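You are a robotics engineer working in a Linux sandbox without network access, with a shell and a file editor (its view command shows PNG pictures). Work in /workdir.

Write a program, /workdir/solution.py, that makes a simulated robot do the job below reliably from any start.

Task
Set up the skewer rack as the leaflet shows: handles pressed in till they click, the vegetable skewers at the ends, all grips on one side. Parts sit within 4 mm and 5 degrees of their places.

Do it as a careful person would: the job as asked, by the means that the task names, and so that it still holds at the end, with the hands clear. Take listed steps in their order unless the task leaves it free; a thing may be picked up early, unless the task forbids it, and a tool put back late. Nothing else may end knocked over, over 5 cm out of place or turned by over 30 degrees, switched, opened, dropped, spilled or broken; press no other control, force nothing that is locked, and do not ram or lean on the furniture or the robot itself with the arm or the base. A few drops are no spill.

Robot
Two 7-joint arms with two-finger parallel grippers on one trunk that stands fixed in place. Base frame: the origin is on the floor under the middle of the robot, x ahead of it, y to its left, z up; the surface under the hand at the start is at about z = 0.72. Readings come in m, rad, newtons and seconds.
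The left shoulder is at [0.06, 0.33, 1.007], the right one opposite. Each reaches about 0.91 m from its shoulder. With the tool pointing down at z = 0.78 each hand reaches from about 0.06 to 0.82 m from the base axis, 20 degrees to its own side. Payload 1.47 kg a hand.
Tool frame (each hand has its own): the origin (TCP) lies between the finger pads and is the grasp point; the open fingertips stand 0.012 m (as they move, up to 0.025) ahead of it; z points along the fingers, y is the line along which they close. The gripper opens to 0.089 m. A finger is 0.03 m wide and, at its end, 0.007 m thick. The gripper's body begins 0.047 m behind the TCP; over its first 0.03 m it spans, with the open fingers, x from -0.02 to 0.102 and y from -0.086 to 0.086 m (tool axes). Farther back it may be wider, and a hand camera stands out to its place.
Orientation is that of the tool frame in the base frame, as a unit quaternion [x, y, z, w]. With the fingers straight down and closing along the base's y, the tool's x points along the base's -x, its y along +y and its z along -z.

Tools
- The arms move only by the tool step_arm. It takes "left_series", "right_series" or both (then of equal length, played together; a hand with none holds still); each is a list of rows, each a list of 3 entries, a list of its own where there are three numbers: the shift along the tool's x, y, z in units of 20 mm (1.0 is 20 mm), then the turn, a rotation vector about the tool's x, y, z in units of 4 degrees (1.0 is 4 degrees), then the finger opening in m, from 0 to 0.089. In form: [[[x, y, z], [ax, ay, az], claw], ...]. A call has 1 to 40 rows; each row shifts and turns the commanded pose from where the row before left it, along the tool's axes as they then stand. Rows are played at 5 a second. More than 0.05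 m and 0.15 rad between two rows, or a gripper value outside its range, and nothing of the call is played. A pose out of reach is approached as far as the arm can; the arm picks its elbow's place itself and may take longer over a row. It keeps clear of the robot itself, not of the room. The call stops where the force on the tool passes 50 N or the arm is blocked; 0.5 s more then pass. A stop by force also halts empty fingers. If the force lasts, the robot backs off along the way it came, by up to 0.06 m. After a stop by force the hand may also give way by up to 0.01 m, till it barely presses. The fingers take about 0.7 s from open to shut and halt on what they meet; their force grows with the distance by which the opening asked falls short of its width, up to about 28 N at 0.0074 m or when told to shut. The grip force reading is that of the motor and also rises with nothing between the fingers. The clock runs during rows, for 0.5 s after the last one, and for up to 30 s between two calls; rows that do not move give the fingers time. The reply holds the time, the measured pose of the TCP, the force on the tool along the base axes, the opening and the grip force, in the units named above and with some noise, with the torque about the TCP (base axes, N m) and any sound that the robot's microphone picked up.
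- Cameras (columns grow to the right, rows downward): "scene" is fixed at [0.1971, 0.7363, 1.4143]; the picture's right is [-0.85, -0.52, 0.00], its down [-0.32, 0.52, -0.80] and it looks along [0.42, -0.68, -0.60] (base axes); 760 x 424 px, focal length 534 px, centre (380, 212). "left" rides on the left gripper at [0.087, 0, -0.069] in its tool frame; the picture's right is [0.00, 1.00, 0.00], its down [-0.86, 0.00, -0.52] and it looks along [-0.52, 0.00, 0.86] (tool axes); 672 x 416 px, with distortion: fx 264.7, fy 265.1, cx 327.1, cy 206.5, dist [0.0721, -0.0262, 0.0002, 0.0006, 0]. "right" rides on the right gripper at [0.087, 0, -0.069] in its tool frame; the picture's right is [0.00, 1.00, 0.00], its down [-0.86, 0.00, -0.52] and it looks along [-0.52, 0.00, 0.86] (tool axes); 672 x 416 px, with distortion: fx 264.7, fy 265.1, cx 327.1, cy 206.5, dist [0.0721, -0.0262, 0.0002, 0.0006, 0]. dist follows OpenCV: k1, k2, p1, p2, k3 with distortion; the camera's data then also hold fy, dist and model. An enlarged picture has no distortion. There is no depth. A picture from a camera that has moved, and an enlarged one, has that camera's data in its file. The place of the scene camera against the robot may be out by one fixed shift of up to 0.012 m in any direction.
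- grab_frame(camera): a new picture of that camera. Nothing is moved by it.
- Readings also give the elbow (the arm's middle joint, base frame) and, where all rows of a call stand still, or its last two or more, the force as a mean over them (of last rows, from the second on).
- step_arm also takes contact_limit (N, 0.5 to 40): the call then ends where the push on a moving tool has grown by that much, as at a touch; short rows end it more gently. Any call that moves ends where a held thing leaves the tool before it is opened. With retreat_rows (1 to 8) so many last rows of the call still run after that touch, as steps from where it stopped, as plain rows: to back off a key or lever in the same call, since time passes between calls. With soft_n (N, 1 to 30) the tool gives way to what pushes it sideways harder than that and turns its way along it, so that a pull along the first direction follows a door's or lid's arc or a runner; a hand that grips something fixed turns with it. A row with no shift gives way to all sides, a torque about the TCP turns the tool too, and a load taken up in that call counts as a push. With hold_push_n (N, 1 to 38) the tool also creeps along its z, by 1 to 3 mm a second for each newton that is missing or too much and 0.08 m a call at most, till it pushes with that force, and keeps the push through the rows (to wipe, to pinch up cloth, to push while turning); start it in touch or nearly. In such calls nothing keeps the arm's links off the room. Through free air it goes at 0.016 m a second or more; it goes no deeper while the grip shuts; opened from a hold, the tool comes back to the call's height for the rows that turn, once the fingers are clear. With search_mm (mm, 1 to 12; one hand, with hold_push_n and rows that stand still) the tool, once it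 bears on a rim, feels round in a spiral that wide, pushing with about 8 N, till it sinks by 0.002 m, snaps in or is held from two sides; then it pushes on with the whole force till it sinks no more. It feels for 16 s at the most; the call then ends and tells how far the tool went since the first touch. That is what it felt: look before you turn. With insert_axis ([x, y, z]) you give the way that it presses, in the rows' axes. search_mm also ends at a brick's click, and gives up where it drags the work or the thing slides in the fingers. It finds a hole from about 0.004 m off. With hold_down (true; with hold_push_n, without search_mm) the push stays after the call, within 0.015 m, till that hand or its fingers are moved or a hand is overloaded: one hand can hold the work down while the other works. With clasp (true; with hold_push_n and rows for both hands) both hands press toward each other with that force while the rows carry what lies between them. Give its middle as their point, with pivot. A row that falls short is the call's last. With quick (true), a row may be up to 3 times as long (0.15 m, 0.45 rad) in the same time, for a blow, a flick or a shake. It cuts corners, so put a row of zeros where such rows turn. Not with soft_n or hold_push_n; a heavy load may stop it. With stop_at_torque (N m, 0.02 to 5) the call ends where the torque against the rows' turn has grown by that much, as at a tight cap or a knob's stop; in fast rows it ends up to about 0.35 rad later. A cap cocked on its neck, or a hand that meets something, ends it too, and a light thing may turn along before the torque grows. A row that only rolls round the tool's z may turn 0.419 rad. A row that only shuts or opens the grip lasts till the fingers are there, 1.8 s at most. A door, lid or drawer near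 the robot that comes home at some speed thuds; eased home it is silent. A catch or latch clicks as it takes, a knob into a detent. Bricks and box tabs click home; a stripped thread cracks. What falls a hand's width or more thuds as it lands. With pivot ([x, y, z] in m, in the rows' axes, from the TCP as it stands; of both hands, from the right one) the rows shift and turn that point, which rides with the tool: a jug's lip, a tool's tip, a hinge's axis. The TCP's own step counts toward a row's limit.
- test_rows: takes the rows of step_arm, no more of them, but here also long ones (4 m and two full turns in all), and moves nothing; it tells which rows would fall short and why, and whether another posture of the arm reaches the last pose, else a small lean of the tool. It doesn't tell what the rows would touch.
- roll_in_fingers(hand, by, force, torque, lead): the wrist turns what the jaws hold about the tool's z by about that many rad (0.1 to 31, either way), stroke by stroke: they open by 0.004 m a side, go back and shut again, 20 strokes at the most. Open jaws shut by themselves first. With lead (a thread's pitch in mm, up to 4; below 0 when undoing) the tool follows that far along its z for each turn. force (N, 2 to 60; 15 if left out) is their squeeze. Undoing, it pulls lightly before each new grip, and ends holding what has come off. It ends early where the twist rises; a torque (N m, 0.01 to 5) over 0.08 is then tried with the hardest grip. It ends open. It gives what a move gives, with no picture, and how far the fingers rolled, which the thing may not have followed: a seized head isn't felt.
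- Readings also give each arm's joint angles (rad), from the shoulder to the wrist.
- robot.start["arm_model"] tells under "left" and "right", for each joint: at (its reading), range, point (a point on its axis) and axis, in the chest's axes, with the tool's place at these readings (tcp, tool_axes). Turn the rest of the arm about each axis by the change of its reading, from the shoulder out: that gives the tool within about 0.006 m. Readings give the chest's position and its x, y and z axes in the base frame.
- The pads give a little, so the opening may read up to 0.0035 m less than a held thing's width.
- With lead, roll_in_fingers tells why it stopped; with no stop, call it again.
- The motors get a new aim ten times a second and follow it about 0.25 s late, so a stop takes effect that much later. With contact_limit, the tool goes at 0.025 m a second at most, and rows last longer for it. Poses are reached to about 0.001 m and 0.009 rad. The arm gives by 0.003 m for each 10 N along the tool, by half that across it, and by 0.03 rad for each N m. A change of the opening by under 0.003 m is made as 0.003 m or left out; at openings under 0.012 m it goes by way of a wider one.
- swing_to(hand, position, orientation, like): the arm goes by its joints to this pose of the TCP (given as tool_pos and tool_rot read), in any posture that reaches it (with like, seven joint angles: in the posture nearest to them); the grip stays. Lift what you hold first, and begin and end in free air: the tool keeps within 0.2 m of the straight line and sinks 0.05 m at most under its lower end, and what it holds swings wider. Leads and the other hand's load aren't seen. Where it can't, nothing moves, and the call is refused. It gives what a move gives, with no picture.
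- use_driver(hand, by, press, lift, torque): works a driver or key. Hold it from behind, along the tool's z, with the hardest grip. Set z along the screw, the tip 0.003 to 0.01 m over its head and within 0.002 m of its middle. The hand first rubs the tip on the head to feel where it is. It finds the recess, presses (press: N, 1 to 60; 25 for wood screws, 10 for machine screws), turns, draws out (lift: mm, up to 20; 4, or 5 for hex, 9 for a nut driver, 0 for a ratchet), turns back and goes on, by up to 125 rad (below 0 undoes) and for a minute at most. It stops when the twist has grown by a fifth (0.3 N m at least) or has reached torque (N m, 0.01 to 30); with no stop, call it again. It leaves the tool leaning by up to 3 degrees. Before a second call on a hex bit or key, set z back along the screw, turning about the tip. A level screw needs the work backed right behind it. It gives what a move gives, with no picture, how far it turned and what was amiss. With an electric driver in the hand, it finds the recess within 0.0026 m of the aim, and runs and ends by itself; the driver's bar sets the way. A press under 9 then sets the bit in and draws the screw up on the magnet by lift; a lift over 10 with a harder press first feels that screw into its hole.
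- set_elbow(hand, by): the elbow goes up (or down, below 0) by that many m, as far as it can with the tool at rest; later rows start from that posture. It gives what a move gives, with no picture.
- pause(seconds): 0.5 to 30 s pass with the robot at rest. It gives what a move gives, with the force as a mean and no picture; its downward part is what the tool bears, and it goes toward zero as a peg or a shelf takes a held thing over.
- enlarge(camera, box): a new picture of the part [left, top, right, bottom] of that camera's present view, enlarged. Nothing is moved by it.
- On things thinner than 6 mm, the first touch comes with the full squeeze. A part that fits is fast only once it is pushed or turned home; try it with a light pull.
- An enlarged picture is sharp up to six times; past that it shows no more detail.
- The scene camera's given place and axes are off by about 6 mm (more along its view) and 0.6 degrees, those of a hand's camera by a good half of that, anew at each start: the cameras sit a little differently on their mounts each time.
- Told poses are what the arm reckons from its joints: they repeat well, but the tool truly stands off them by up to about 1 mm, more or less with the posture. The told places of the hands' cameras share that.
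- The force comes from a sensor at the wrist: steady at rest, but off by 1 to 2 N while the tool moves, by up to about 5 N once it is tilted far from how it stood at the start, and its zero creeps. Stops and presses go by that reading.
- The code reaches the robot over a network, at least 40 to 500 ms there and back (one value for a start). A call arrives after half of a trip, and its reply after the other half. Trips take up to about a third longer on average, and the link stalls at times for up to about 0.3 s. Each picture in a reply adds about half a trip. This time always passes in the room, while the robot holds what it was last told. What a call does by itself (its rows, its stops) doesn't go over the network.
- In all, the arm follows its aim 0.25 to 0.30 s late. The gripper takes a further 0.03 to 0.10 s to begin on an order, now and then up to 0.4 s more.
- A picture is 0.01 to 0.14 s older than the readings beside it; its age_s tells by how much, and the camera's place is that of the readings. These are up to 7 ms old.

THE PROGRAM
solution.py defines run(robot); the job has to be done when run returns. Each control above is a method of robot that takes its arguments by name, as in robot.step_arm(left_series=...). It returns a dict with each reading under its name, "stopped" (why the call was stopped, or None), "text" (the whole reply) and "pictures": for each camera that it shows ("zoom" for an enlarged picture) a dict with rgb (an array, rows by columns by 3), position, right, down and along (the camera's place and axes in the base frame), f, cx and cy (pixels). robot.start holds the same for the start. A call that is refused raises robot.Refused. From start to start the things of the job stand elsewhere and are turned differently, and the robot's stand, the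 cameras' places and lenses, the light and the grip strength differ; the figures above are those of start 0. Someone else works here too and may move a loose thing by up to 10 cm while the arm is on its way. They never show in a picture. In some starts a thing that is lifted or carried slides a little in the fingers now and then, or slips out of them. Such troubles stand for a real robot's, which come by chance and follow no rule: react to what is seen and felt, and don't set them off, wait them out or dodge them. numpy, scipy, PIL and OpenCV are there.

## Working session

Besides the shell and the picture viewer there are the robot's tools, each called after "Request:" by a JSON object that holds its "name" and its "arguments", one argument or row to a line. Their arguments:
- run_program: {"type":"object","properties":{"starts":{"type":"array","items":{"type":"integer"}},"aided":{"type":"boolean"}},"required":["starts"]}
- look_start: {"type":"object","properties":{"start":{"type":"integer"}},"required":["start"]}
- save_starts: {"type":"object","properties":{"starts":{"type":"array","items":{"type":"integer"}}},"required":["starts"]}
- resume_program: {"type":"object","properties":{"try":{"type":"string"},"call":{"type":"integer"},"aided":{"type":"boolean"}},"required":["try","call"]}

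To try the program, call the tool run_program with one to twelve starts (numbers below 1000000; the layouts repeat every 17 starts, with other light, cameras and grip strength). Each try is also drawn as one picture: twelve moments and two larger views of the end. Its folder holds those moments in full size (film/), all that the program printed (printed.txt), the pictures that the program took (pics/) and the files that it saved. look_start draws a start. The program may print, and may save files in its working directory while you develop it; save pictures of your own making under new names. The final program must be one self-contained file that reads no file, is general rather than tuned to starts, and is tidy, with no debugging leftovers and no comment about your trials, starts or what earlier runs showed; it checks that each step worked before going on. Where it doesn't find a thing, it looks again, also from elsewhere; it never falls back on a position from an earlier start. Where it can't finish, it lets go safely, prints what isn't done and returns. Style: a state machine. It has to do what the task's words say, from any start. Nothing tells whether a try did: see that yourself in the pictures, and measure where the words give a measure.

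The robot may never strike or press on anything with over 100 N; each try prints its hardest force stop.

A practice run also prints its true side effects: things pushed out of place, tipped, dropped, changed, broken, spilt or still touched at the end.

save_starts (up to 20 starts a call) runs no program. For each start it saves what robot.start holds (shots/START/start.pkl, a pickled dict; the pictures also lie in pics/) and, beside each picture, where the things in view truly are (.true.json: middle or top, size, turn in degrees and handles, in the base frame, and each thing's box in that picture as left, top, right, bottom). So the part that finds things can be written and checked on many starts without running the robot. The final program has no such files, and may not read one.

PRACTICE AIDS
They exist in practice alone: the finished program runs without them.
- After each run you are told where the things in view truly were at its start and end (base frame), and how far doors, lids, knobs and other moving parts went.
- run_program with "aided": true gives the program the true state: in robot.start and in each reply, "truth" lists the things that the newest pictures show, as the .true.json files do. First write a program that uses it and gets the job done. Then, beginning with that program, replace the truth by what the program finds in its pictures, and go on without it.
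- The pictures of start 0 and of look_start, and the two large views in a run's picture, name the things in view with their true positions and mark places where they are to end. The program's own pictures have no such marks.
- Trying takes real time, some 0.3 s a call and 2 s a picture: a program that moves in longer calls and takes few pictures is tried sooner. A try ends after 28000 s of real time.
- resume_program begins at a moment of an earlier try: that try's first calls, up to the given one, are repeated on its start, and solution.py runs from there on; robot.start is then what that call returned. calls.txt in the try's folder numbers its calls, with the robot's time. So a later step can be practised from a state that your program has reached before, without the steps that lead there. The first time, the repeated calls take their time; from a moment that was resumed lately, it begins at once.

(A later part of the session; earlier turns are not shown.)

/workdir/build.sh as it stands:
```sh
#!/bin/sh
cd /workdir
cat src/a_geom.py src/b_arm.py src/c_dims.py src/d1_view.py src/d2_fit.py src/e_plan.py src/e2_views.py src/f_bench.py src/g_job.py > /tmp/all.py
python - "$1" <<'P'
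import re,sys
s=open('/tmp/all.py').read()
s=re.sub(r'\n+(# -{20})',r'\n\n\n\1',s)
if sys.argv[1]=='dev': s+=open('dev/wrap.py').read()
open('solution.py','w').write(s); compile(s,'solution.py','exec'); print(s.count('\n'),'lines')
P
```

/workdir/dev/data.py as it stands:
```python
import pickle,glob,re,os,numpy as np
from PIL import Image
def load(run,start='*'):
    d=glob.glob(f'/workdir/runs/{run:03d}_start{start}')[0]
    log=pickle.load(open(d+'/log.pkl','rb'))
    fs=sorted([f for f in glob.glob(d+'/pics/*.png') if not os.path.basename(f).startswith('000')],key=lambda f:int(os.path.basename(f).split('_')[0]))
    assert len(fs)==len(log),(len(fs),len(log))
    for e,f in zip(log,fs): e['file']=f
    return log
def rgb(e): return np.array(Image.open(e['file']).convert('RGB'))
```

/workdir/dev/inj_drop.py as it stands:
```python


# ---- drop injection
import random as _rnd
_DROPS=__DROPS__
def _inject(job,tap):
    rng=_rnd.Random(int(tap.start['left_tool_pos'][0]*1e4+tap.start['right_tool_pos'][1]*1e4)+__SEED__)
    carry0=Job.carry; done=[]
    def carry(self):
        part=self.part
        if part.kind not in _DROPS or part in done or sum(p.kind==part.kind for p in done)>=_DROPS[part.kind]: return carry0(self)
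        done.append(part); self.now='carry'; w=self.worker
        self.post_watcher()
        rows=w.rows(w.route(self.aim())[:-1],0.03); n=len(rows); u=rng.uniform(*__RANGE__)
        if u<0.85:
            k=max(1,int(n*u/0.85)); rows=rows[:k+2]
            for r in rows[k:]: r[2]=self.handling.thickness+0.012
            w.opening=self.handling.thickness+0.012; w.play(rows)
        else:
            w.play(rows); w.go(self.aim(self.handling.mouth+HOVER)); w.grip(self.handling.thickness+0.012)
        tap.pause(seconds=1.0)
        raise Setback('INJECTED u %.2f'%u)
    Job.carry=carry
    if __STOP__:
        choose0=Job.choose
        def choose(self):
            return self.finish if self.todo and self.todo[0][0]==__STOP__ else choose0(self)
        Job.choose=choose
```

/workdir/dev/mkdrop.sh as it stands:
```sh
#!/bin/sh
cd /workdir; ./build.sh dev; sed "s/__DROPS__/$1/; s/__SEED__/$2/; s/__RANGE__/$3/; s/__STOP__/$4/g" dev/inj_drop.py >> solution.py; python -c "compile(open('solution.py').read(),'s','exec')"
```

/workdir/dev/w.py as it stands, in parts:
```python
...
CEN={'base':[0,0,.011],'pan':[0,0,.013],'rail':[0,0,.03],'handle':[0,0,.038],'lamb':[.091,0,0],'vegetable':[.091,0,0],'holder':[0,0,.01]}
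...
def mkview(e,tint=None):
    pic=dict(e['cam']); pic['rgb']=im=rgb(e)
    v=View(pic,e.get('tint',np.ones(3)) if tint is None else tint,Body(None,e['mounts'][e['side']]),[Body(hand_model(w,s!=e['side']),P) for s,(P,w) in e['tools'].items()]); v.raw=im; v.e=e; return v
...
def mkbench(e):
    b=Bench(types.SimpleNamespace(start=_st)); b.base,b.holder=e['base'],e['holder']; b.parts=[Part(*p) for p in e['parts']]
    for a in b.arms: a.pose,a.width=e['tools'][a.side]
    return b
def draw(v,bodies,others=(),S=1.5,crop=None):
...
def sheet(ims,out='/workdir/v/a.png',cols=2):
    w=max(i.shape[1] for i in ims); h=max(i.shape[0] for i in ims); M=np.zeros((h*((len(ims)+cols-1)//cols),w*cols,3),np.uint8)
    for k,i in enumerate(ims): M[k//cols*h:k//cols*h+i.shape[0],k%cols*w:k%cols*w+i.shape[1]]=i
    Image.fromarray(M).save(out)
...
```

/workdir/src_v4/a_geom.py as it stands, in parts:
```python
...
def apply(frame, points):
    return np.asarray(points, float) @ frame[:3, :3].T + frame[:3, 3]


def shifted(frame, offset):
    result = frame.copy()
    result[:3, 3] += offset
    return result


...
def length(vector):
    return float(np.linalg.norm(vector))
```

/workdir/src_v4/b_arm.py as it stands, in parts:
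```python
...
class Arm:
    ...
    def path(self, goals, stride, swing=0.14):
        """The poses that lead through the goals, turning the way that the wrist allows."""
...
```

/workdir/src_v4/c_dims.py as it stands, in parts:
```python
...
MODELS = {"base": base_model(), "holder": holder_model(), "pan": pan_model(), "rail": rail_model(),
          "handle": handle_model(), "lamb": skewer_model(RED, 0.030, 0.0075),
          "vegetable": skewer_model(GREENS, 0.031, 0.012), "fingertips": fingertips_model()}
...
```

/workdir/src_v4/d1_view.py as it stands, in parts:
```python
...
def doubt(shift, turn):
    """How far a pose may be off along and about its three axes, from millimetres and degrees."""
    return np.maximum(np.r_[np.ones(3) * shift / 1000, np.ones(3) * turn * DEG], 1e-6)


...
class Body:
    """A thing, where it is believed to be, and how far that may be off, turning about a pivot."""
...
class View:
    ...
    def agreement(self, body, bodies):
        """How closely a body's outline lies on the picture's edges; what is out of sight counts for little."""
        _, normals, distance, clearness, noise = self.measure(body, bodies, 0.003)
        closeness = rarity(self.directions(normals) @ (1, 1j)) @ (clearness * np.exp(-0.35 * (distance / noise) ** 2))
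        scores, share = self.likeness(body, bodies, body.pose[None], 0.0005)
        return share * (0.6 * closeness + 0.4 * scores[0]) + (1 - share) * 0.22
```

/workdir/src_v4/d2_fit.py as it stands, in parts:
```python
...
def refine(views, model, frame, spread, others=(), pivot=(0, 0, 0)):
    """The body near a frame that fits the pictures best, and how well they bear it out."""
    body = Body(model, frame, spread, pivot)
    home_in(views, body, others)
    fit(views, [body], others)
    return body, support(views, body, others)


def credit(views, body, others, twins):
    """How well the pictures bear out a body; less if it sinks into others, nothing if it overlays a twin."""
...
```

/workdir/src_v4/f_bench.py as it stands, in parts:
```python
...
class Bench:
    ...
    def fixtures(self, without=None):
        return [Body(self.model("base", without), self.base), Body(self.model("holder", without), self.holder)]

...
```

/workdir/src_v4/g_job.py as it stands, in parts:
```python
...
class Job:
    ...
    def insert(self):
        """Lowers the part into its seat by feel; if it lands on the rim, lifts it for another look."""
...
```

```bash
cd /workdir; for d in runs/*; do if [ -f $d/out.txt ] && ! grep -q INJECTED $d/out.txt; then n=$(grep -c DROP $d/out.txt); [ $n -gt 0 ] && echo $d $(grep JUDGE $d/out.txt | cut -c1-9) && grep DROP $d/out.txt | cut -c1-230; fi; done; ls runs | cut -c1-3 | uniq -c | tail -14 | tr '\n' ' '; grep -l INJECTED runs/*/out.txt | cut -c6-8 | uniq -c
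```

```text
runs/016_start53 JUDGE BAD
    DROP lamb from [0.558, -0.298, 0.737] tool [0.516, -0.078, 0.855] [([0.592, -0.021, 0.778], -32.0, 0), ([0.581, -0.168, 0.732], 102.0, 180), ([0.654, -0.418, 0.737], -88.0, 0), ([0.65, -0.336, 0.737], -87.0, 0)]
runs/016_start64 JUDGE BAD
    DROP rail from [0.697, 0.384, 0.726] tool [0.67, 0.352, 0.884] [([0.566, 0.02, 0.758], -139.0, 0), ([0.695, 0.384, 0.756], -98.0, 4)]
runs/018_start52
DROPPED handle u 0.74 at [0.619, 0.036, 0.74]
DROPPED handle u 0.77 at [0.388, -0.07, 0.74]
DROPPED lamb u 0.93 at [0.558, -0.014, 0.74]
DROPPED lamb u 0.87 at [0.527, -0.029, 0.74]
DROPPED lamb u 0.51 at [0.529, -0.124, 0.74]
DROPPED lamb u 0.40 at [0.489, -0.134, 0.74]
DROPPED vegetable u 0.81 at [0.589, -0.001, 0.74]
DROPPED vegetable u 0.96 at [0.435, -0.073, 0.74]
runs/018_start54
DROPPED handle u 0.97 at [0.705, -0.016, 0.74]
DROPPED handle u 0.86 at [0.471, 0.086, 0.74]
DROPPED lamb u 0.70 at [0.626, -0.004, 0.74]
DROPPED lamb u 0.25 at [0.67, -0.241, 0.74]
DROPPED lamb u 0.06 at [0.674, -0.331, 0.74]
DROPPED lamb u 0.58 at [0.565, -0.017, 0.74]
DROPPED vegetable u 0.91 at [0.658, -0.018, 0.74]
runs/018_start55
DROPPED rail u 0.17 at [0.54, 0.302, 0.74]
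DROPPED rail u 0.48 at [0.497, 0.203, 0.74]
DROPPED handle u 0.08 at [0.412, 0.301, 0.74]
DROPPED handle u 0.77 at [0.399, -0.004, 0.74]
DROPPED lamb u 0.07 at [0.617, -0.152, 0.74]
DROPPED lamb u 0.63 at [0.556, -0.005, 0.74]
runs/018_start57
DROPPED rail u 0.71 at [0.608, -0.015, 0.74]
DROPPED rail u 0.85 at [0.649, 0.121, 0.74]
DROPPED handle u 0.17 at [0.49, 0.229, 0.74]
DROPPED handle u 0.91 at [0.506, 0.092, 0.74]
DROPPED lamb u 0.51 at [0.679, -0.03, 0.74]
DROPPED lamb u 0.52 at [0.656, -0.055, 0.74]
runs/018_start58
DROPPED pan u 0.65 at [0.631, 0.096, 0.74]
DROPPED rail u 0.12 at [0.626, 0.308, 0.74]
DROPPED rail u 0.14 at [0.678, 0.311, 0.74]
DROPPED handle u 0.15 at [0.578, 0.239, 0.74]
DROPPED handle u 0.65 at [0.479, 0.09, 0.74]
DROPPED lamb u 0.56 at [0.667, 0.003, 0.74]
DROPPED lamb u 0.33 at [0.682, -0.112, 0.74]
runs/018_start59
DROPPED handle u 0.75 at [0.699, 0.118, 0.74]
DROPPED handle u 0.94 at [0.47, -0.0, 0.74]
DROPPED lamb u 0.63 at [0.644, 0.057, 0.74]
DROPPED lamb u 0.62 at [0.62, 0.027, 0.74]
DROPPED lamb u 0.82 at [0.579, 0.035, 0.74]
DROPPED lamb u 0.16 at [0.621, -0.292, 0.74]
DROPPED vegetable u 0.95 at [0.669, 0.081, 0.74]
runs/018_start60
DROPPED handle u 0.56 at [0.609, -0.061, 0.74]
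DROPPED handle u 0.92 at [0.63, 0.123, 0.74]
DROPPED lamb u 0.53 at [0.64, -0.058, 0.74]
DROPPED lamb u 0.60 at [0.629, -0.063, 0.74]
DROPPED lamb u 0.68 at [0.616, -0.041, 0.74]
DROPPED lamb u 0.33 at [0.675, -0.133, 0.74]
DROPPED vegetable u 0.10 at [0.712, -0.372, 0.74]
DROPPED vegetable u 0.46 at [0.65, -0.252, 0.74]
runs/018_start61
DROPPED handle u 0.86 at [0.65, 0.037, 0.74]
DROPPED handle u 0.52 at [0.439, 0.129, 0.74]
DROPPED lamb u 0.12 at [0.62, -0.129, 0.74]
DROPPED lamb u 0.51 at [0.586, -0.054, 0.74]
DROPPED lamb u 0.75 at [0.505, 0.015, 0.74]
DROPPED lamb u 0.56 at [0.527, -0.073, 0.74]
DROPPED vegetable u 0.06 at [0.618, -0.174, 0.74]
DROPPED vegetable u 0.07 at [0.614, -0.294, 0.74]
runs/020_start71 JUDGE BAD
    DROP vegetable from [0.591, -0.37, 0.737] tool [0.472, -0.027, 0.857] [([0.665, -0.002, 0.778], -23.0, 0), ([0.545, -0.067, 0.781], 31.0, 122)]
runs/024_start67 JUDGE ok
    DROP pan from [0.782, 0.296, 0.72] tool [0.722, 0.275, 0.864] [([0.739, 0.284, 0.743], -75.0, 6)]
runs/024_start79 JUDGE ok
    DROP rail from [0.533, 0.346, 0.726] tool [0.544, 0.33, 0.885] [([0.532, 0.346, 0.756], -108.0, 0), ([0.655, 0.014, 0.758], 171.0, 2)]
runs/024_start80 JUDGE ok
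    DROP rail from [0.571, 0.33, 0.726] tool [0.572, 0.33, 0.877] [([0.595, -0.019, 0.758], -174.0, 0), ([0.573, 0.329, 0.756], -69.0, 2)]
      1 008       4 009      12 010       2 011       2 012      12 013      10 014       1 015      12 016       1 017       8 018       4 019      12 020      12 024       4 019
```

```bash
cd /workdir; dev/mkdrop.sh "dict(handle=2)" 1 "(0.1,0.7)" "'lamb'"
```

```text
1903 lines
```

Request:
{"name": "run_program", "arguments": {
  "starts": [52,54,55,57,59,61],
  "aided": true
}}

```text
start 52: the program ran to its end; ended at 1208 s after 359 calls; force stops 0; side effects: none; picture: runs/025_start52/film.png
truly, at the start (base frame, m): skewer rack base middle [0.502, -0.018, 0.731], turned -155.0 degrees; drip pan middle [0.856, 0.258, 0.733], turned 6.0 degrees; notched rail middle [0.499, 0.264, 0.756], turned -86.0 degrees; notched rail middle [0.554, 0.268, 0.756], turned -86.0 degrees; vegetable skewer middle [0.556, -0.285, 0.737], turned -81.0 degrees; lamb skewer middle [0.55, -0.244, 0.737], turned -83.0 degrees; lamb skewer middle [0.561, -0.326, 0.737], turned -82.0 degrees; lamb skewer middle [0.577, -0.447, 0.737], turned -83.0 degrees; lamb skewer middle [0.566, -0.367, 0.737], turned -81.0 degrees; vegetable skewer middle [0.572, -0.407, 0.737], turned -82.0 degrees; rack handle middle [0.437, 0.321, 0.765], turned 4.0 degrees; rack handle middle [0.445, 0.201, 0.765], turned 4.0 degrees; rail holder middle [0.497, 0.264, 0.73], turned -86.0 degrees; skewer platter middle [0.567, -0.346, 0.725], turned -82.0 degrees; press lid middle [0.55, 0.46, 0.737], turned -90.0 degrees
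truly, at the end (base frame, m): skewer rack base middle [0.502, -0.018, 0.731], turned -155.0 degrees; drip pan middle [0.502, -0.015, 0.741], turned 25.0 degrees; notched rail middle [0.532, -0.082, 0.758], turned -155.0 degrees; notched rail middle [0.472, 0.046, 0.758], turned -155.0 degrees; vegetable skewer middle [0.556, -0.285, 0.737], turned -81.0 degrees; lamb skewer middle [0.55, -0.244, 0.737], turned -83.0 degrees; lamb skewer middle [0.561, -0.326, 0.737], turned -82.0 degrees; lamb skewer middle [0.577, -0.447, 0.737], turned -83.0 degrees; lamb skewer middle [0.566, -0.367, 0.737], turned -81.0 degrees; vegetable skewer middle [0.572, -0.407, 0.737], turned -82.0 degrees; rack handle middle [0.437, 0.321, 0.765], turned 4.0 degrees; rack handle middle [0.512, 0.165, 0.731], turned 100.0 degrees; skewer platter middle [0.567, -0.346, 0.725], turned -82.0 degrees; rail holder middle [0.497, 0.264, 0.73], turned -86.0 degrees; press spindle middle [0.66, 0.47, 0.772], turned -90.0 degrees; press lid middle [0.55, 0.46, 0.737], turned -90.0 degrees

start 54: the program ran to its end; ended at 729 s after 306 calls; force stops 0; side effects: none; picture: runs/025_start54/film.png
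truly, at the start (base frame, m): skewer rack base middle [0.588, 0.036, 0.731], turned 157.0 degrees; drip pan middle [0.697, 0.304, 0.733], turned -92.0 degrees; notched rail middle [0.527, 0.315, 0.756], turned -101.0 degrees; notched rail middle [0.581, 0.304, 0.756], turned -101.0 degrees; vegetable skewer middle [0.685, -0.248, 0.737], turned -91.0 degrees; lamb skewer middle [0.686, -0.207, 0.737], turned -93.0 degrees; lamb skewer middle [0.683, -0.289, 0.737], turned -91.0 degrees; lamb skewer middle [0.679, -0.412, 0.737], turned -92.0 degrees; lamb skewer middle [0.682, -0.33, 0.737], turned -91.0 degrees; vegetable skewer middle [0.681, -0.371, 0.737], turned -92.0 degrees; rack handle middle [0.482, 0.385, 0.765], turned -11.0 degrees; rack handle middle [0.459, 0.267, 0.765], turned -11.0 degrees; skewer platter middle [0.686, -0.309, 0.725], turned -92.0 degrees; rail holder middle [0.525, 0.315, 0.73], turned -101.0 degrees
truly, at the end (base frame, m): skewer rack base middle [0.588, 0.036, 0.731], turned 157.0 degrees; drip pan middle [0.589, 0.036, 0.741], turned 157.0 degrees; notched rail middle [0.617, 0.103, 0.758], turned 157.0 degrees; notched rail middle [0.56, -0.03, 0.758], turned 157.0 degrees; vegetable skewer middle [0.685, -0.248, 0.737], turned -91.0 degrees; lamb skewer middle [0.686, -0.207, 0.737], turned -93.0 degrees; lamb skewer middle [0.683, -0.289, 0.737], turned -91.0 degrees; lamb skewer middle [0.679, -0.412, 0.737], turned -92.0 degrees; lamb skewer middle [0.682, -0.33, 0.737], turned -91.0 degrees; vegetable skewer middle [0.681, -0.371, 0.737], turned -92.0 degrees; rack handle middle [0.471, 0.086, 0.767], turned -23.0 degrees; rack handle middle [0.706, -0.015, 0.767], turned 157.0 degrees; rail holder middle [0.524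, 0.315, 0.73], turned -101.0 degrees; press lid middle [0.55, 0.51, 0.737], turned -90.0 degrees; press spindle middle [0.66, 0.52, 0.772], turned -90.0 degrees; skewer platter middle [0.686, -0.309, 0.725], turned -92.0 degrees

start 55: the program ran to its end; ended at 4222 s after 886 calls; force stops 0; side effects: sk handle0 on the floor; picture: runs/025_start55/film.png
truly, at the start (base frame, m): skewer rack base middle [0.521, 0.028, 0.731], turned -165.0 degrees; drip pan middle [0.772, 0.437, 0.733], turned 0.0 degrees; notched rail middle [0.489, 0.335, 0.756], turned -112.0 degrees; notched rail middle [0.54, 0.314, 0.756], turned -112.0 degrees; vegetable skewer middle [0.627, -0.193, 0.737], turned -87.0 degrees; lamb skewer middle [0.625, -0.152, 0.737], turned -89.0 degrees; lamb skewer middle [0.628, -0.234, 0.737], turned -87.0 degrees; lamb skewer middle [0.634, -0.357, 0.737], turned -88.0 degrees; lamb skewer middle [0.63, -0.275, 0.737], turned -87.0 degrees; vegetable skewer middle [0.632, -0.316, 0.737], turned -88.0 degrees; rack handle middle [0.458, 0.412, 0.765], turned -22.0 degrees; rack handle middle [0.413, 0.301, 0.765], turned -22.0 degrees; skewer platter middle [0.632, -0.254, 0.725], turned -88.0 degrees; rail holder middle [0.487, 0.335, 0.73], turned -112.0 degrees
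truly, at the end (base frame, m): skewer rack base middle [0.521, 0.028, 0.731], turned -165.0 degrees; drip pan middle [0.521, 0.027, 0.741], turned 15.0 degrees; notched rail middle [0.504, 0.096, 0.758], turned -165.0 degrees; notched rail middle [0.539, -0.04, 0.758], turned -166.0 degrees; vegetable skewer middle [0.627, -0.193, 0.737], turned -87.0 degrees; lamb skewer middle [0.625, -0.152, 0.737], turned -89.0 degrees; lamb skewer middle [0.628, -0.234, 0.737], turned -87.0 degrees; lamb skewer middle [0.634, -0.357, 0.737], turned -88.0 degrees; lamb skewer middle [0.63, -0.275, 0.737], turned -87.0 degrees; vegetable skewer middle [0.632, -0.316, 0.737], turned -88.0 degrees; rack handle middle [0.489, 0.458, 0.007], turned -176.0 degrees; rack handle middle [0.645, 0.061, 0.767], turned 15.0 degrees; rail holder middle [0.487, 0.335, 0.73], turned -113.0 degrees; skewer platter middle [0.632, -0.254, 0.725], turned -88.0 degrees; press lid middle [0.55, 0.56, 0.737], turned -90.0 degrees; spindle holder middle [0.66, 0.57, 0.738], turned -90.0 degrees

start 57: the program ran to its end; ended at 1239 s after 384 calls; force stops 0; side effects: none; picture: runs/025_start57/film.png
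truly, at the start (base frame, m): skewer rack base middle [0.663, 0.044, 0.731], turned 162.0 degrees; drip pan middle [0.757, 0.35, 0.733], turned -119.0 degrees; notched rail middle [0.496, 0.32, 0.756], turned -54.0 degrees; notched rail middle [0.541, 0.352, 0.756], turned -54.0 degrees; vegetable skewer middle [0.66, -0.189, 0.737], turned -91.0 degrees; lamb skewer middle [0.662, -0.148, 0.737], turned -93.0 degrees; lamb skewer middle [0.658, -0.23, 0.737], turned -92.0 degrees; lamb skewer middle [0.653, -0.353, 0.737], turned -93.0 degrees; lamb skewer middle [0.657, -0.271, 0.737], turned -91.0 degrees; vegetable skewer middle [0.655, -0.312, 0.737], turned -92.0 degrees; rack handle middle [0.414, 0.335, 0.765], turned 36.0 degrees; rack handle middle [0.484, 0.238, 0.765], turned 36.0 degrees; rail holder middle [0.495, 0.319, 0.73], turned -54.0 degrees; skewer platter middle [0.661, -0.251, 0.725], turned -92.0 degrees
truly, at the end (base frame, m): skewer rack base middle [0.628, 0.052, 0.731], turned 162.0 degrees; drip pan middle [0.629, 0.053, 0.741], turned 162.0 degrees; notched rail middle [0.606, -0.017, 0.758], turned -18.0 degrees; notched rail middle [0.65, 0.12, 0.758], turned -18.0 degrees; vegetable skewer middle [0.66, -0.189, 0.737], turned -91.0 degrees; lamb skewer middle [0.662, -0.148, 0.737], turned -93.0 degrees; lamb skewer middle [0.658, -0.23, 0.737], turned -92.0 degrees; lamb skewer middle [0.653, -0.353, 0.737], turned -93.0 degrees; lamb skewer middle [0.657, -0.271, 0.737], turned -91.0 degrees; vegetable skewer middle [0.655, -0.312, 0.737], turned -92.0 degrees; rack handle middle [0.414, 0.335, 0.765], turned 36.0 degrees; rack handle middle [0.539, 0.274, 0.744], turned -144.0 degrees; rail holder middle [0.495, 0.319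, 0.73], turned -54.0 degrees; skewer platter middle [0.661, -0.251, 0.725], turned -92.0 degrees; press lid middle [0.6, 0.56, 0.737], turned -90.0 degrees; press spindle middle [0.71, 0.57, 0.772], turned -90.0 degrees

start 59: the program ran to its end; ended at 3270 s after 654 calls; force stops 0; side effects: none; picture: runs/025_start59/film.png
truly, at the start (base frame, m): skewer rack base middle [0.585, 0.06, 0.731], turned 27.0 degrees; drip pan middle [0.715, 0.331, 0.733], turned -83.0 degrees; notched rail middle [0.536, 0.356, 0.756], turned -77.0 degrees; notched rail middle [0.59, 0.369, 0.756], turned -77.0 degrees; vegetable skewer middle [0.633, -0.169, 0.737], turned -92.0 degrees; lamb skewer middle [0.635, -0.128, 0.737], turned -94.0 degrees; lamb skewer middle [0.631, -0.21, 0.737], turned -93.0 degrees; lamb skewer middle [0.624, -0.333, 0.737], turned -94.0 degrees; lamb skewer middle [0.628, -0.251, 0.737], turned -92.0 degrees; vegetable skewer middle [0.626, -0.292, 0.737], turned -93.0 degrees; rack handle middle [0.466, 0.402, 0.765], turned 13.0 degrees; rack handle middle [0.493, 0.285, 0.765], turned 13.0 degrees; rail holder middle [0.534, 0.356, 0.73], turned -77.0 degrees; skewer platter middle [0.632, -0.23, 0.725], turned -93.0 degrees
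truly, at the end (base frame, m): skewer rack base middle [0.585, 0.06, 0.731], turned 27.0 degrees; drip pan middle [0.583, 0.061, 0.741], turned -153.0 degrees; notched rail middle [0.617, -0.003, 0.758], turned -153.0 degrees; notched rail middle [0.553, 0.121, 0.758], turned -153.0 degrees; vegetable skewer middle [0.633, -0.169, 0.737], turned -92.0 degrees; lamb skewer middle [0.635, -0.128, 0.737], turned -94.0 degrees; lamb skewer middle [0.631, -0.21, 0.737], turned -93.0 degrees; lamb skewer middle [0.624, -0.333, 0.737], turned -94.0 degrees; lamb skewer middle [0.628, -0.251, 0.737], turned -92.0 degrees; vegetable skewer middle [0.626, -0.292, 0.737], turned -93.0 degrees; rack handle middle [0.289, 0.065, 0.727], turned 68.0 degrees; rack handle middle [0.698, 0.119, 0.767], turned 27.0 degrees; rail holder middle [0.534, 0.356, 0.73], turned -77.0 degrees; skewer platter middle [0.632, -0.23, 0.725], turned -93.0 degrees; press lid middle [0.55, 0.56, 0.737], turned -90.0 degrees; press spindle middle [0.66, 0.57, 0.772], turned -90.0 degrees

start 61: the program ran to its end; ended at 571 s after 284 calls; force stops 0; side effects: none; picture: runs/025_start61/film.png
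truly, at the start (base frame, m): skewer rack base middle [0.524, 0.035, 0.731], turned 0.0 degrees; drip pan middle [0.801, 0.237, 0.733], turned -92.0 degrees; notched rail middle [0.595, 0.273, 0.756], turned -84.0 degrees; notched rail middle [0.65, 0.278, 0.756], turned -84.0 degrees; vegetable skewer middle [0.627, -0.172, 0.737], turned -91.0 degrees; lamb skewer middle [0.628, -0.13, 0.737], turned -93.0 degrees; lamb skewer middle [0.625, -0.213, 0.737], turned -91.0 degrees; lamb skewer middle [0.621, -0.335, 0.737], turned -92.0 degrees; lamb skewer middle [0.624, -0.254, 0.737], turned -91.0 degrees; vegetable skewer middle [0.623, -0.294, 0.737], turned -92.0 degrees; rack handle middle [0.531, 0.327, 0.765], turned 6.0 degrees; rack handle middle [0.543, 0.208, 0.765], turned 6.0 degrees; rail holder middle [0.593, 0.273, 0.73], turned -84.0 degrees; skewer platter middle [0.628, -0.233, 0.725], turned -92.0 degrees
truly, at the end (base frame, m): skewer rack base middle [0.524, 0.035, 0.731], turned 0.0 degrees; drip pan middle [0.524, 0.036, 0.741], turned -180.0 degrees; notched rail middle [0.524, -0.036, 0.758], turned 180.0 degrees; notched rail middle [0.525, 0.106, 0.758], turned 180.0 degrees; vegetable skewer middle [0.627, -0.172, 0.737], turned -91.0 degrees; lamb skewer middle [0.628, -0.13, 0.737], turned -93.0 degrees; lamb skewer middle [0.625, -0.213, 0.737], turned -91.0 degrees; lamb skewer middle [0.621, -0.335, 0.737], turned -92.0 degrees; lamb skewer middle [0.624, -0.254, 0.737], turned -91.0 degrees; vegetable skewer middle [0.623, -0.294, 0.737], turned -92.0 degrees; rack handle middle [0.396, 0.036, 0.767], turned 0.0 degrees; rack handle middle [0.652, 0.035, 0.767], turned 0.0 degrees; rail holder middle [0.592, 0.273, 0.73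], turned -85.0 degrees; skewer platter middle [0.628, -0.233, 0.725], turned -92.0 degrees; press lid middle [0.6, 0.51, 0.737], turned -90.0 degrees; press spindle middle [0.71, 0.52, 0.772], turned -90.0 degrees
```

```bash
cd /workdir; for s in 52 54 55 57 59 61; do echo == $s; awk '/INJECTED/{f=1} f' runs/025_start$s/out.txt | grep -v "track base\|search base\|surveyed\|^survey t\|^recover t\|track holder" | cut -c1-190 | head -34; done
```

```text
== 52
carry: INJECTED u 0.32
    DROP handle from [0.446, 0.203, 0.727] tool [0.493, 0.159, 0.9] [([0.437, 0.321, 0.765], 4.0, 0), ([0.51, 0.165, 0.733], 65.0, 96)]
seek t=227 call 139 handle
    #51 likeliest 0.62 err [ 2.8  0.6 -1.5] yaw 49.6 tilt 97.1/96 cpu 48
    #54 likeliest 0.60 err [ 2.7  0.4 -1.5] yaw 49.6 tilt 96.0/96 cpu 80
  reach t=286 call 151 
     left relay True hold [30. 18. 35.] [ 0. -1.  0.] tilt 10
  grasp t=325 call 153 
grasp: the fingers met something above the handle
seek t=351 call 167 handle
    #61 likeliest 0.62 err [ 2.4  1.2 -1.6] yaw 10.1 tilt 95.5/95 cpu 111
    #64 likeliest 0.60 err [ 2.4  0.6 -1.6] yaw 9.9 tilt 95.2/95 cpu 145
  reach t=412 call 179 
     left relay True hold [30. 18. 35.] [ 0. -1.  0.] tilt 5
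  grasp t=448 call 181 
grasp: the fingers met something above the handle
seek t=478 call 195 handle
    #71 likeliest 0.62 err [ 2.8 -0.3 -1.6] yaw 9.9 tilt 95.0/95 cpu 176
    #74 likeliest 0.63 err [ 2.5  0.2 -1.6] yaw 10.0 tilt 95.1/95 cpu 205
  reach t=539 call 207 
     left relay True hold [-30.  18.  35.] [ 0. -1.  0.] tilt 5
  grasp t=577 call 209 
grasp: the fingers met something above the handle
seek t=602 call 223 handle
    #81 likeliest 0.64 err [ 2.5 -0.2 -1.7] yaw 9.8 tilt 95.1/95 cpu 229
    #84 likeliest 0.63 err [ 2.4  0.  -1.6] yaw 9.8 tilt 94.8/95 cpu 258
  reach t=656 call 235 
     left relay True hold [-30.  18.  35.] [ 0. -1.  0.] tilt 5
  grasp t=692 call 237 
grasp: the fingers met something above the handle
seek t=723 call 251 handle
    #91 likeliest 0.64 err [ 2.2 -0.6 -1.6] yaw 10.8 tilt 95.0/95 cpu 286
    #94 likeliest 0.63 err [ 1.8 -0.  -1.7] yaw 10.7 tilt 94.8/95 cpu 315
  reach t=780 call 263 
== 54
carry: INJECTED u 0.45
    DROP handle from [0.458, 0.267, 0.727] tool [0.579, 0.129, 0.901] [([0.482, 0.385, 0.765], -11.0, 0), ([0.705, 0.172, 0.727], 147.0, 88)]
seek t=237 call 141 handle
    #47 likeliest 0.50 err [ 0.6 -3.3 -0.2] yaw -1.6 tilt 93.5/88 cpu 47
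    #50 likeliest 0.51 err [ 1.4 -0.9 -1. ] yaw -0.3 tilt 87.9/88 cpu 82
  reach t=296 call 153 
     left relay True hold [-30.  18.  35.] [ 0. -1.  0.] tilt 2
  grasp t=335 call 155 
     width 0.0061
  hand_over t=347 call 161 
     width 0.0157
    #58 measure 0.48 moved [-0.1 -0.1 -0.7 -0.4 -0.2 -0.4] err [ 0.4 -0.5  0.3] yaw -0.6 tilt 0.6/0 | base err [-0.3  0.6  0. ] yaw -0.4 
  insert t=404 call 184 
     height 2.2 push [-0.1  0.1  0.5] -> press
  press t=410 call 188 
     height 0.4 push [ 0.7 -0.4  2.8] -> let_go
approach t=455 call 208 handle
     left hold pitch/roll [0. 0.] err [ 1.4  0.2 -0.1] yaw -0.5 tilt 0.0/0
  grasp t=461 call 212 
     width 0.0157
      heard thud t 475.4
carry: INJECTED u 0.65
    DROP handle from [0.482, 0.384, 0.727] tool [0.472, 0.133, 0.902] [([0.343, 0.041, 0.727], 162.0, 88), ([0.706, -0.015, 0.767], 157.0, 0)]
seek t=505 call 233 handle
    #73 likeliest 0.52 err [-1.1 -0.7 -0.4] yaw -0.7 tilt 88.5/88 cpu 118
    #76 likeliest 0.50 err [-0.8 -0.4  0.1] yaw -0.5 tilt 87.4/88 cpu 151
  reach t=563 call 245 
     right relay True hold [-30.  18.  35.] [ 0. -1.  0.] tilt 2
  grasp t=606 call 248 
     width 0.0061
  hand_over t=617 call 253 
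     width 0.0157
    #84 measure 0.53 moved [-0.7  0.1  0.9  0.4  0.5 -0.3] err [-0.5 -0.1  2.3] yaw -0.4 tilt 0.7/1 | base err [0.1 0.8 0. ] yaw -0.3 til
  insert t=658 call 276 
== 55
carry: INJECTED u 0.37
    DROP handle from [0.412, 0.302, 0.727] tool [0.498, 0.214, 0.901] [([0.458, 0.412, 0.765], -23.0, 0), ([0.415, 0.126, 0.727], -170.0, 88)]
seek t=241 call 139 handle
    #47 likeliest 0.45 err [ 4.2  6.1 -7.7] yaw -2.9 tilt 88.8/88 cpu 46
    #50 likeliest 0.42 err [ 0.9  7.3 -8.2] yaw -0.8 tilt 97.8/88 cpu 79
  reach t=301 call 151 
     left relay True hold [30. 18. 35.] [ 0. -1.  0.] tilt 8
  grasp t=339 call 153 
grasp: the fingers missed the handle
seek t=370 call 167 handle
    #57 likeliest 0.47 err [ 1.2  5.3 -8. ] yaw 0.6 tilt 95.0/88 cpu 112
    #60 likeliest 0.45 err [-1.2  3.9 -7.7] yaw -0.9 tilt 93.2/88 cpu 146
  reach t=432 call 179 
     right relay True hold [30. 18. 35.] [ 0. -1.  0.] tilt 4
  grasp t=477 call 182 
grasp: the fingers missed the handle
seek t=510 call 197 handle
    #67 likeliest 0.45 err [ 1.3  3.5 -7.1] yaw -0.3 tilt 92.5/88 cpu 178
    #70 likeliest 0.43 err [ 1.9  2.5 -6.6] yaw -1.6 tilt 89.7/88 cpu 208
  reach t=571 call 209 
     right relay True hold [30. 18. 35.] [ 0. -1.  0.] tilt 2
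  grasp t=615 call 212 
grasp: the fingers missed the handle
seek t=646 call 227 handle
    #77 likeliest 0.47 err [-1.9  2.7 -7.8] yaw 0.5 tilt 93.9/88 cpu 233
    #80 likeliest 0.45 err [-2.   3.5 -7.8] yaw -0.7 tilt 93.1/88 cpu 266
  reach t=702 call 239 
     right relay True hold [30. 18. 35.] [ 0. -1.  0.] tilt 4
  grasp t=746 call 242 
grasp: the fingers met something above the handle
seek t=777 call 256 handle
    #87 likeliest 0.44 err [-0.5  4.8 -7.9] yaw 1.7 tilt 94.6/88 cpu 296
    #90 likeliest 0.43 err [-2.5  4.8 -7.8] yaw -0.2 tilt 93.2/88 cpu 326
  reach t=836 call 268 
== 57
carry: INJECTED u 0.17
    DROP handle from [0.484, 0.238, 0.727] tool [0.492, 0.229, 0.901] [([0.414, 0.335, 0.765], 36.0, 0), ([0.52, 0.257, 0.746], -22.0, 86)]
seek t=263 call 153 handle
    #52 likeliest 0.47 err [-1.   5.  -5.9] yaw 43.0 tilt 93.2/86 cpu 47
    #55 likeliest 0.45 err [-0.8  4.1 -5.9] yaw 44.2 tilt 90.9/86 cpu 81
  reach t=319 call 165 
     left relay True hold [30. 18. 35.] [ 0. -1.  0.] tilt 4
  grasp t=356 call 167 
grasp: the fingers missed the handle
seek t=384 call 182 handle
    #62 likeliest 0.46 err [ 1.6  4.9 -7.1] yaw 3.5 tilt 95.7/90 cpu 111
    #65 likeliest 0.43 err [ 1.6  4.8 -7. ] yaw 3.7 tilt 96.1/90 cpu 145
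  reach t=442 call 194 
     left relay True hold [30. 18. 35.] [ 0. -1.  0.] tilt 8
  grasp t=479 call 196 
grasp: the fingers missed the handle
seek t=509 call 211 handle
    #72 likeliest 0.45 err [ 0.8  1.6 -8. ] yaw -0.1 tilt 112.8/112 cpu 174
    #75 likeliest 0.44 err [ 0.7  1.2 -7. ] yaw -1.0 tilt 114.7/112 cpu 202
  reach t=567 call 223 
     left relay True hold [-30.  18.  35.] [ 0. -1.  0.] tilt 25
  grasp t=602 call 225 
grasp: the fingers missed the handle
seek t=633 call 241 handle
    #82 likeliest 0.45 err [ 0.8  1.2 -7.5] yaw -1.4 tilt 113.4/111 cpu 226
    #85 likeliest 0.44 err [ 0.8  0.6 -6.6] yaw -1.2 tilt 114.3/111 cpu 256
  reach t=686 call 253 
     left relay True hold [30. 18. 35.] [ 0. -1.  0.] tilt 24
  grasp t=723 call 255 
grasp: the fingers missed the handle
seek t=754 call 271 handle
    #92 likeliest 0.46 err [ 0.5  0.6 -7. ] yaw -1.7 tilt 114.6/111 cpu 283
    #95 likeliest 0.44 err [ 0.3  0.4 -6.9] yaw -1.3 tilt 114.2/111 cpu 313
  reach t=810 call 283 
== 59
carry: INJECTED u 0.15
    DROP handle from [0.492, 0.284, 0.727] tool [0.492, 0.285, 0.901] [([0.466, 0.402, 0.765], 13.0, 0), ([0.492, 0.285, 0.765], 13.0, 0)]
seek t=232 call 135 handle
  reach t=248 call 141 
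     left relay False hold [ 0.  0. 74.] [ 0. -0. -1.] tilt 0
  grasp t=259 call 143 
     width 0.0155
    #51 measure 0.59 moved [-0.2  0.  -0.5 -0.1 -0.3 -0. ] err [-0.  -0.5 -0.5] yaw 0.2 tilt 0.4/0 | base err [-0.9 -0.3  0. ] yaw 0.3 t
  insert t=281 call 156 
     height 0.8 push [0.3 0.  0.6] -> press
  press t=288 call 160 
     height -0.5 push [-1.5  2.1  3.1] -> let_go
approach t=326 call 180 handle
     left hold pitch/roll [ 0. -0.] err [ 0.3 -0.1 -0. ] yaw -0.4 tilt 0.1/0
  grasp t=335 call 184 
     width 0.0155
      heard thud t 352.6
carry: INJECTED u 0.64
    DROP handle from [0.466, 0.402, 0.727] tool [0.47, 0.074, 0.9] [([0.289, 0.065, 0.727], 68.0, 88), ([0.698, 0.119, 0.767], 27.0, 0)]
seek t=382 call 205 handle
    #66 likeliest 0.32 err [ -24.7 -121.5 -125.2] yaw -87.2 tilt 132.4/88 cpu 60
    #69 likeliest 0.27 err [ -34.9 -101.2 -144.3] yaw 87.9 tilt 123.6/88 cpu 94
    #72 likeliest 0.31 err [ 55.8  -4.9 -14.2] yaw 52.8 tilt 151.8/0 cpu 121
    #75 likeliest 0.27 err [ 57.5  -8.6 -11.8] yaw 56.6 tilt 133.3/0 cpu 154
    #78 likeliest 0.30 err [ 145.6   14.4 -182.7] yaw -86.9 tilt 114.2/0 cpu 178
    #81 likeliest 0.27 err [ 103.1   45.8 -215.8] yaw 69.0 tilt 90.0/0 cpu 206
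    #84 likeliest 0.35 err [ 362.5   19.6 -267.6] yaw -71.8 tilt 89.9/88 cpu 228
    #87 likeliest 0.37 err [ 356.2   70.7 -269. ] yaw -71.2 tilt 90.1/88 cpu 256
seek: the handle is nowhere to be seen
seek t=746 call 261 handle
    #94 likeliest 0.32 err [ -28.8 -113.8 -129.5] yaw -87.2 tilt 126.5/88 cpu 285
    #97 likeliest 0.27 err [ -28.8 -112.  -131. ] yaw -87.4 tilt 127.0/88 cpu 317
    #100 likeliest 0.30 err [ 57.4 -15.6 -14.2] yaw 57.4 tilt 116.2/0 cpu 339
    #103 likeliest 0.27 err [56.2 10.9 -6.2] yaw 68.2 tilt 148.7/0 cpu 370
== 61
carry: INJECTED u 0.12
    DROP handle from [0.541, 0.208, 0.727] tool [0.54, 0.208, 0.888] [([0.531, 0.327, 0.765], 5.0, 0), ([0.541, 0.208, 0.765], 5.0, 0)]
seek t=225 call 142 handle
  reach t=242 call 148 
     left relay False hold [ 0.  0. 74.] [ 0. -0. -1.] tilt 1
  grasp t=253 call 150 
     width 0.0157
    #53 measure 0.59 moved [ 0.3 -0.1  0.  -0.7 -0.5  0.1] err [-0.3 -1.7 -0.3] yaw -0.1 tilt 0.8/0 | base err [ 1.4 -0.5  0. ] yaw -0.1 
  insert t=273 call 163 
     height 0.7 push [ 0.2 -1.2  0.5] -> press
  press t=278 call 166 
     height -1.0 push [ 1.9 -1.7  1.5] -> let_go
approach t=310 call 184 handle
     left hold pitch/roll [ 0. -0.] err [-0.5 -0.7 -0.1] yaw -0.1 tilt 0.1/0
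  grasp t=318 call 188 
     width 0.0157
carry: INJECTED u 0.16
    DROP handle from [0.53, 0.327, 0.727] tool [0.526, 0.317, 0.901] [([0.407, 0.304, 0.727], 37.0, 88), ([0.652, 0.035, 0.767], 0.0, 0)]
seek t=357 call 209 handle
    #68 likeliest 0.61 err [ 1.1  1.  -0.9] yaw -0.2 tilt 88.3/88 cpu 60
    #71 likeliest 0.56 err [ 1.1  1.4 -0.6] yaw -0.1 tilt 88.0/88 cpu 95
  reach t=415 call 221 
     left relay True hold [-30.  18.  35.] [ 0. -1.  0.] tilt 2
  grasp t=452 call 223 
     width 0.0059
  hand_over t=462 call 228 
     width 0.0157
    #79 measure 0.48 moved [1.3 0.1 0.9 0.7 1.3 0.2] err [ 0.1  0.2 -0. ] yaw 0.2 tilt 1.7/0 | base err [ 1.4 -0.6  0. ] yaw -0.1 
  insert t=503 call 251 
     height 2.0 push [-0.  -0.3  0.1] -> press
  press t=510 call 256 
     height 0.1 push [2.2 1.  0.9] -> let_go
finish t=550 call 275 
Not in place: lamb skewer, lamb skewer, lamb skewer, lamb skewer, vegetable skewer, vegetable skewer
```

```bash
cd /workdir; cat > /tmp/t.py <<'E'
import sys; sys.path.insert(0,'/workdir/dev')
from w import *
ims=[]
for s,i in ((55,50),(57,55),(52,64)):
    L=load(25,s); P=L[i+2]['found']; b=Body(MODELS['handle'],P)
    for e in L[i:i+3]:
        v=mkview(e); ims.append(cv2.resize(draw(v,[b],S=2.0,crop=apply(P,MODELS['handle'].corners*1.5-0.5*MODELS['handle'].middle)),(440,340)))
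    print(s,P[:3].round(3).tolist())
sheet(ims,cols=3)
E
python /tmp/t.py
```

```text
55 [[-0.16, 0.14, 0.977, 0.371], [0.986, -0.015, 0.163, 0.119], [0.037, 0.99, -0.136, 0.741]]
57 [[-0.378, 0.039, 0.925, 0.48], [0.924, -0.057, 0.379, 0.239], [0.067, 0.998, -0.015, 0.751]]
52 [[0.928, 0.021, 0.372, 0.498], [0.372, -0.089, -0.924, 0.201], [0.014, 0.996, -0.09, 0.735]]
```

View /workdir/v/a.png

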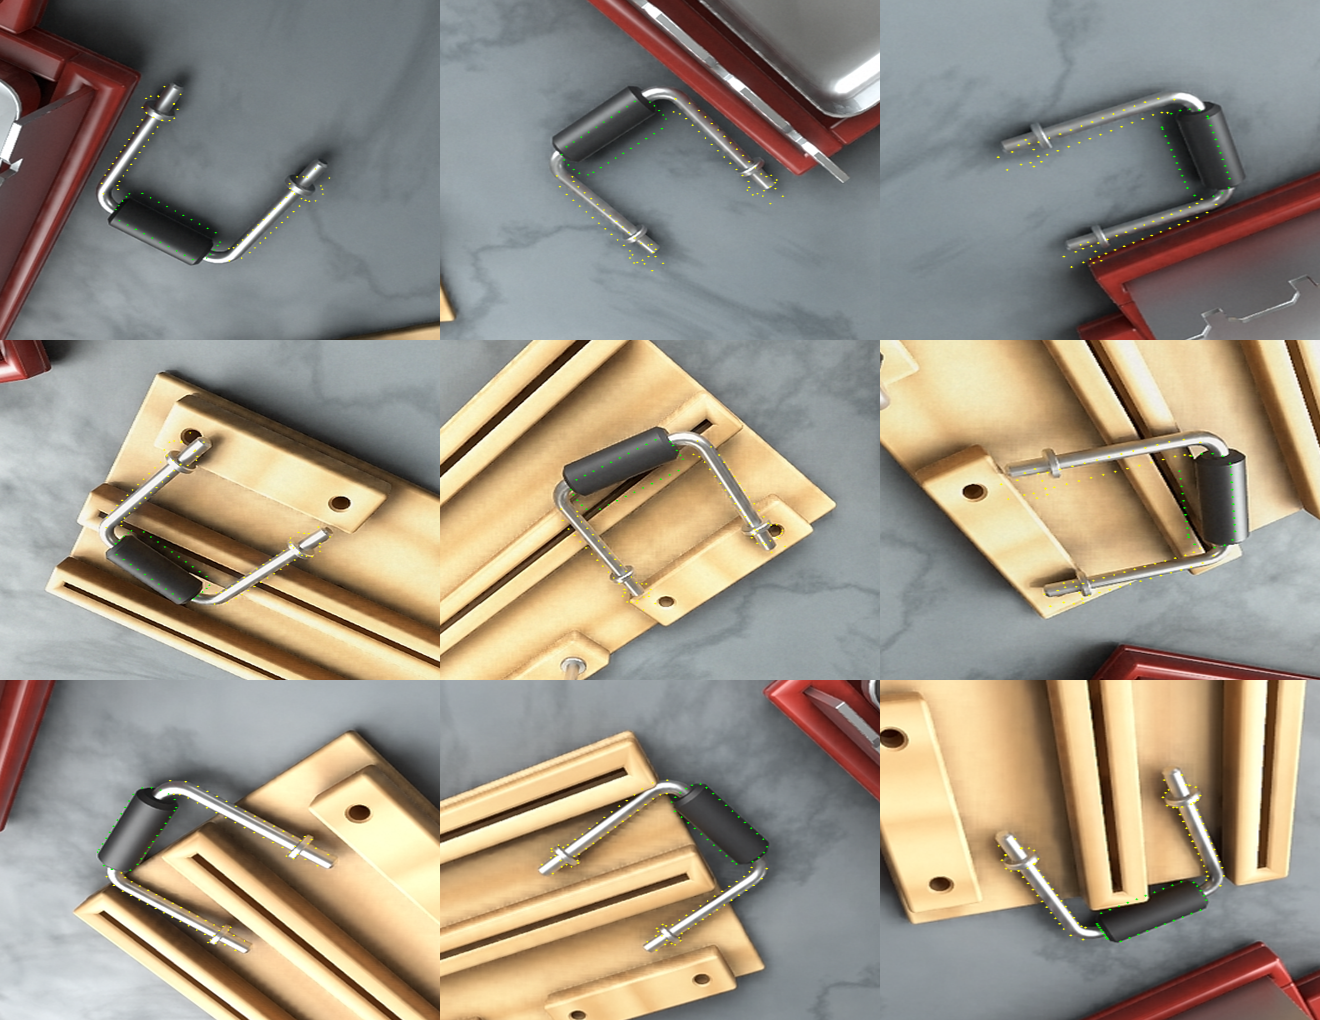

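```bash
cd /workdir; cat > /tmp/t.py <<'E'
import sys; sys.path.insert(0,'/workdir/dev')
from w import *
ims=[]; M=MODELS['handle']
for s,i in ((55,47),(57,52)):
    L=load(25,s); P=L[i+5]['found']; V=[mkview(e) for e in L[i:i+6]]; b=mkbench(L[i]); fx=b.fixtures()
    t=min((t for e in L[i:i+6] for t in e['truth'] if 'rack handle' in t['name']),key=lambda t:length(apply(P,CEN['handle'])-t['centre']))
    print(s,t['centre'],t['yaw'],t['tilt'],t['size'],apply(P,CEN['handle']).round(4)*1e3,'credit',credit(V,Body(M,P),fx,[]),[round(v.agreement(Body(M,P),fx),2) for v in V])
    Q=shifted(P,t['centre']-apply(P,CEN['handle']))
    for k in range(3):
        body,sc=refine(V,M,Q,doubt(2,(7,7,4)),fx,M.middle); Q=body.pose
        print('  ',apply(Q,CEN['handle'])*1e3,np.degrees(np.arccos(Q[2,2])),'sup %.2f credit %.2f'%(sc,credit(V,body,fx,[])),[round(v.agreement(body,fx),2) for v in V])
    for v in V[3:]: ims.append(cv2.resize(draw(v,[body],S=2.0,crop=apply(P,M.corners*1.5-0.5*M.middle)),(440,340)))
sheet(ims,cols=3)
E
python /tmp/t.py
```

```text
55 [0.415, 0.126, 0.727] -170.0 88 [0.016, 0.072, 0.076] [407.9 125.5 735.4] credit 0.42055310171886245 [np.float64(0.44), np.float64(0.34), np.float64(0.45), np.float64(0.43), np.float64(0.39), np.float64(0.45)]
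   [412.5 126.6 723.9] 98.21554112632589 sup 0.50 credit 0.34 [np.float64(0.41), np.float64(0.34), np.float64(0.41), np.float64(0.4), np.float64(0.38), np.float64(0.39)]
   [412.6 125.3 722. ] 97.14320150239678 sup 0.52 credit 0.31 [np.float64(0.45), np.float64(0.43), np.float64(0.41), np.float64(0.34), np.float64(0.39), np.float64(0.43)]
   [412.5 125.5 721.6] 96.912149186208 sup 0.52 credit 0.30 [np.float64(0.45), np.float64(0.43), np.float64(0.41), np.float64(0.36), np.float64(0.4), np.float64(0.43)]
57 [0.52, 0.257, 0.746] -22.0 86 [0.016, 0.072, 0.076] [515.  253.8 750.1] credit 0.4482145673258748 [np.float64(0.51), np.float64(0.5), np.float64(0.41), np.float64(0.47), np.float64(0.4), np.float64(0.4)]
   [519.2 256.8 744.3] 90.88363541192345 sup 0.44 credit 0.40 [np.float64(0.52), np.float64(0.46), np.float64(0.32), np.float64(0.55), np.float64(0.48), np.float64(0.26)]
   [519.7 256.8 743.9] 89.65919421307976 sup 0.44 credit 0.43 [np.float64(0.48), np.float64(0.51), np.float64(0.37), np.float64(0.49), np.float64(0.5), np.float64(0.34)]
   [519.7 256.8 743.9] 89.39863381604803 sup 0.43 credit 0.42 [np.float64(0.48), np.float64(0.51), np.float64(0.35), np.float64(0.51), np.float64(0.5), np.float64(0.32)]
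```

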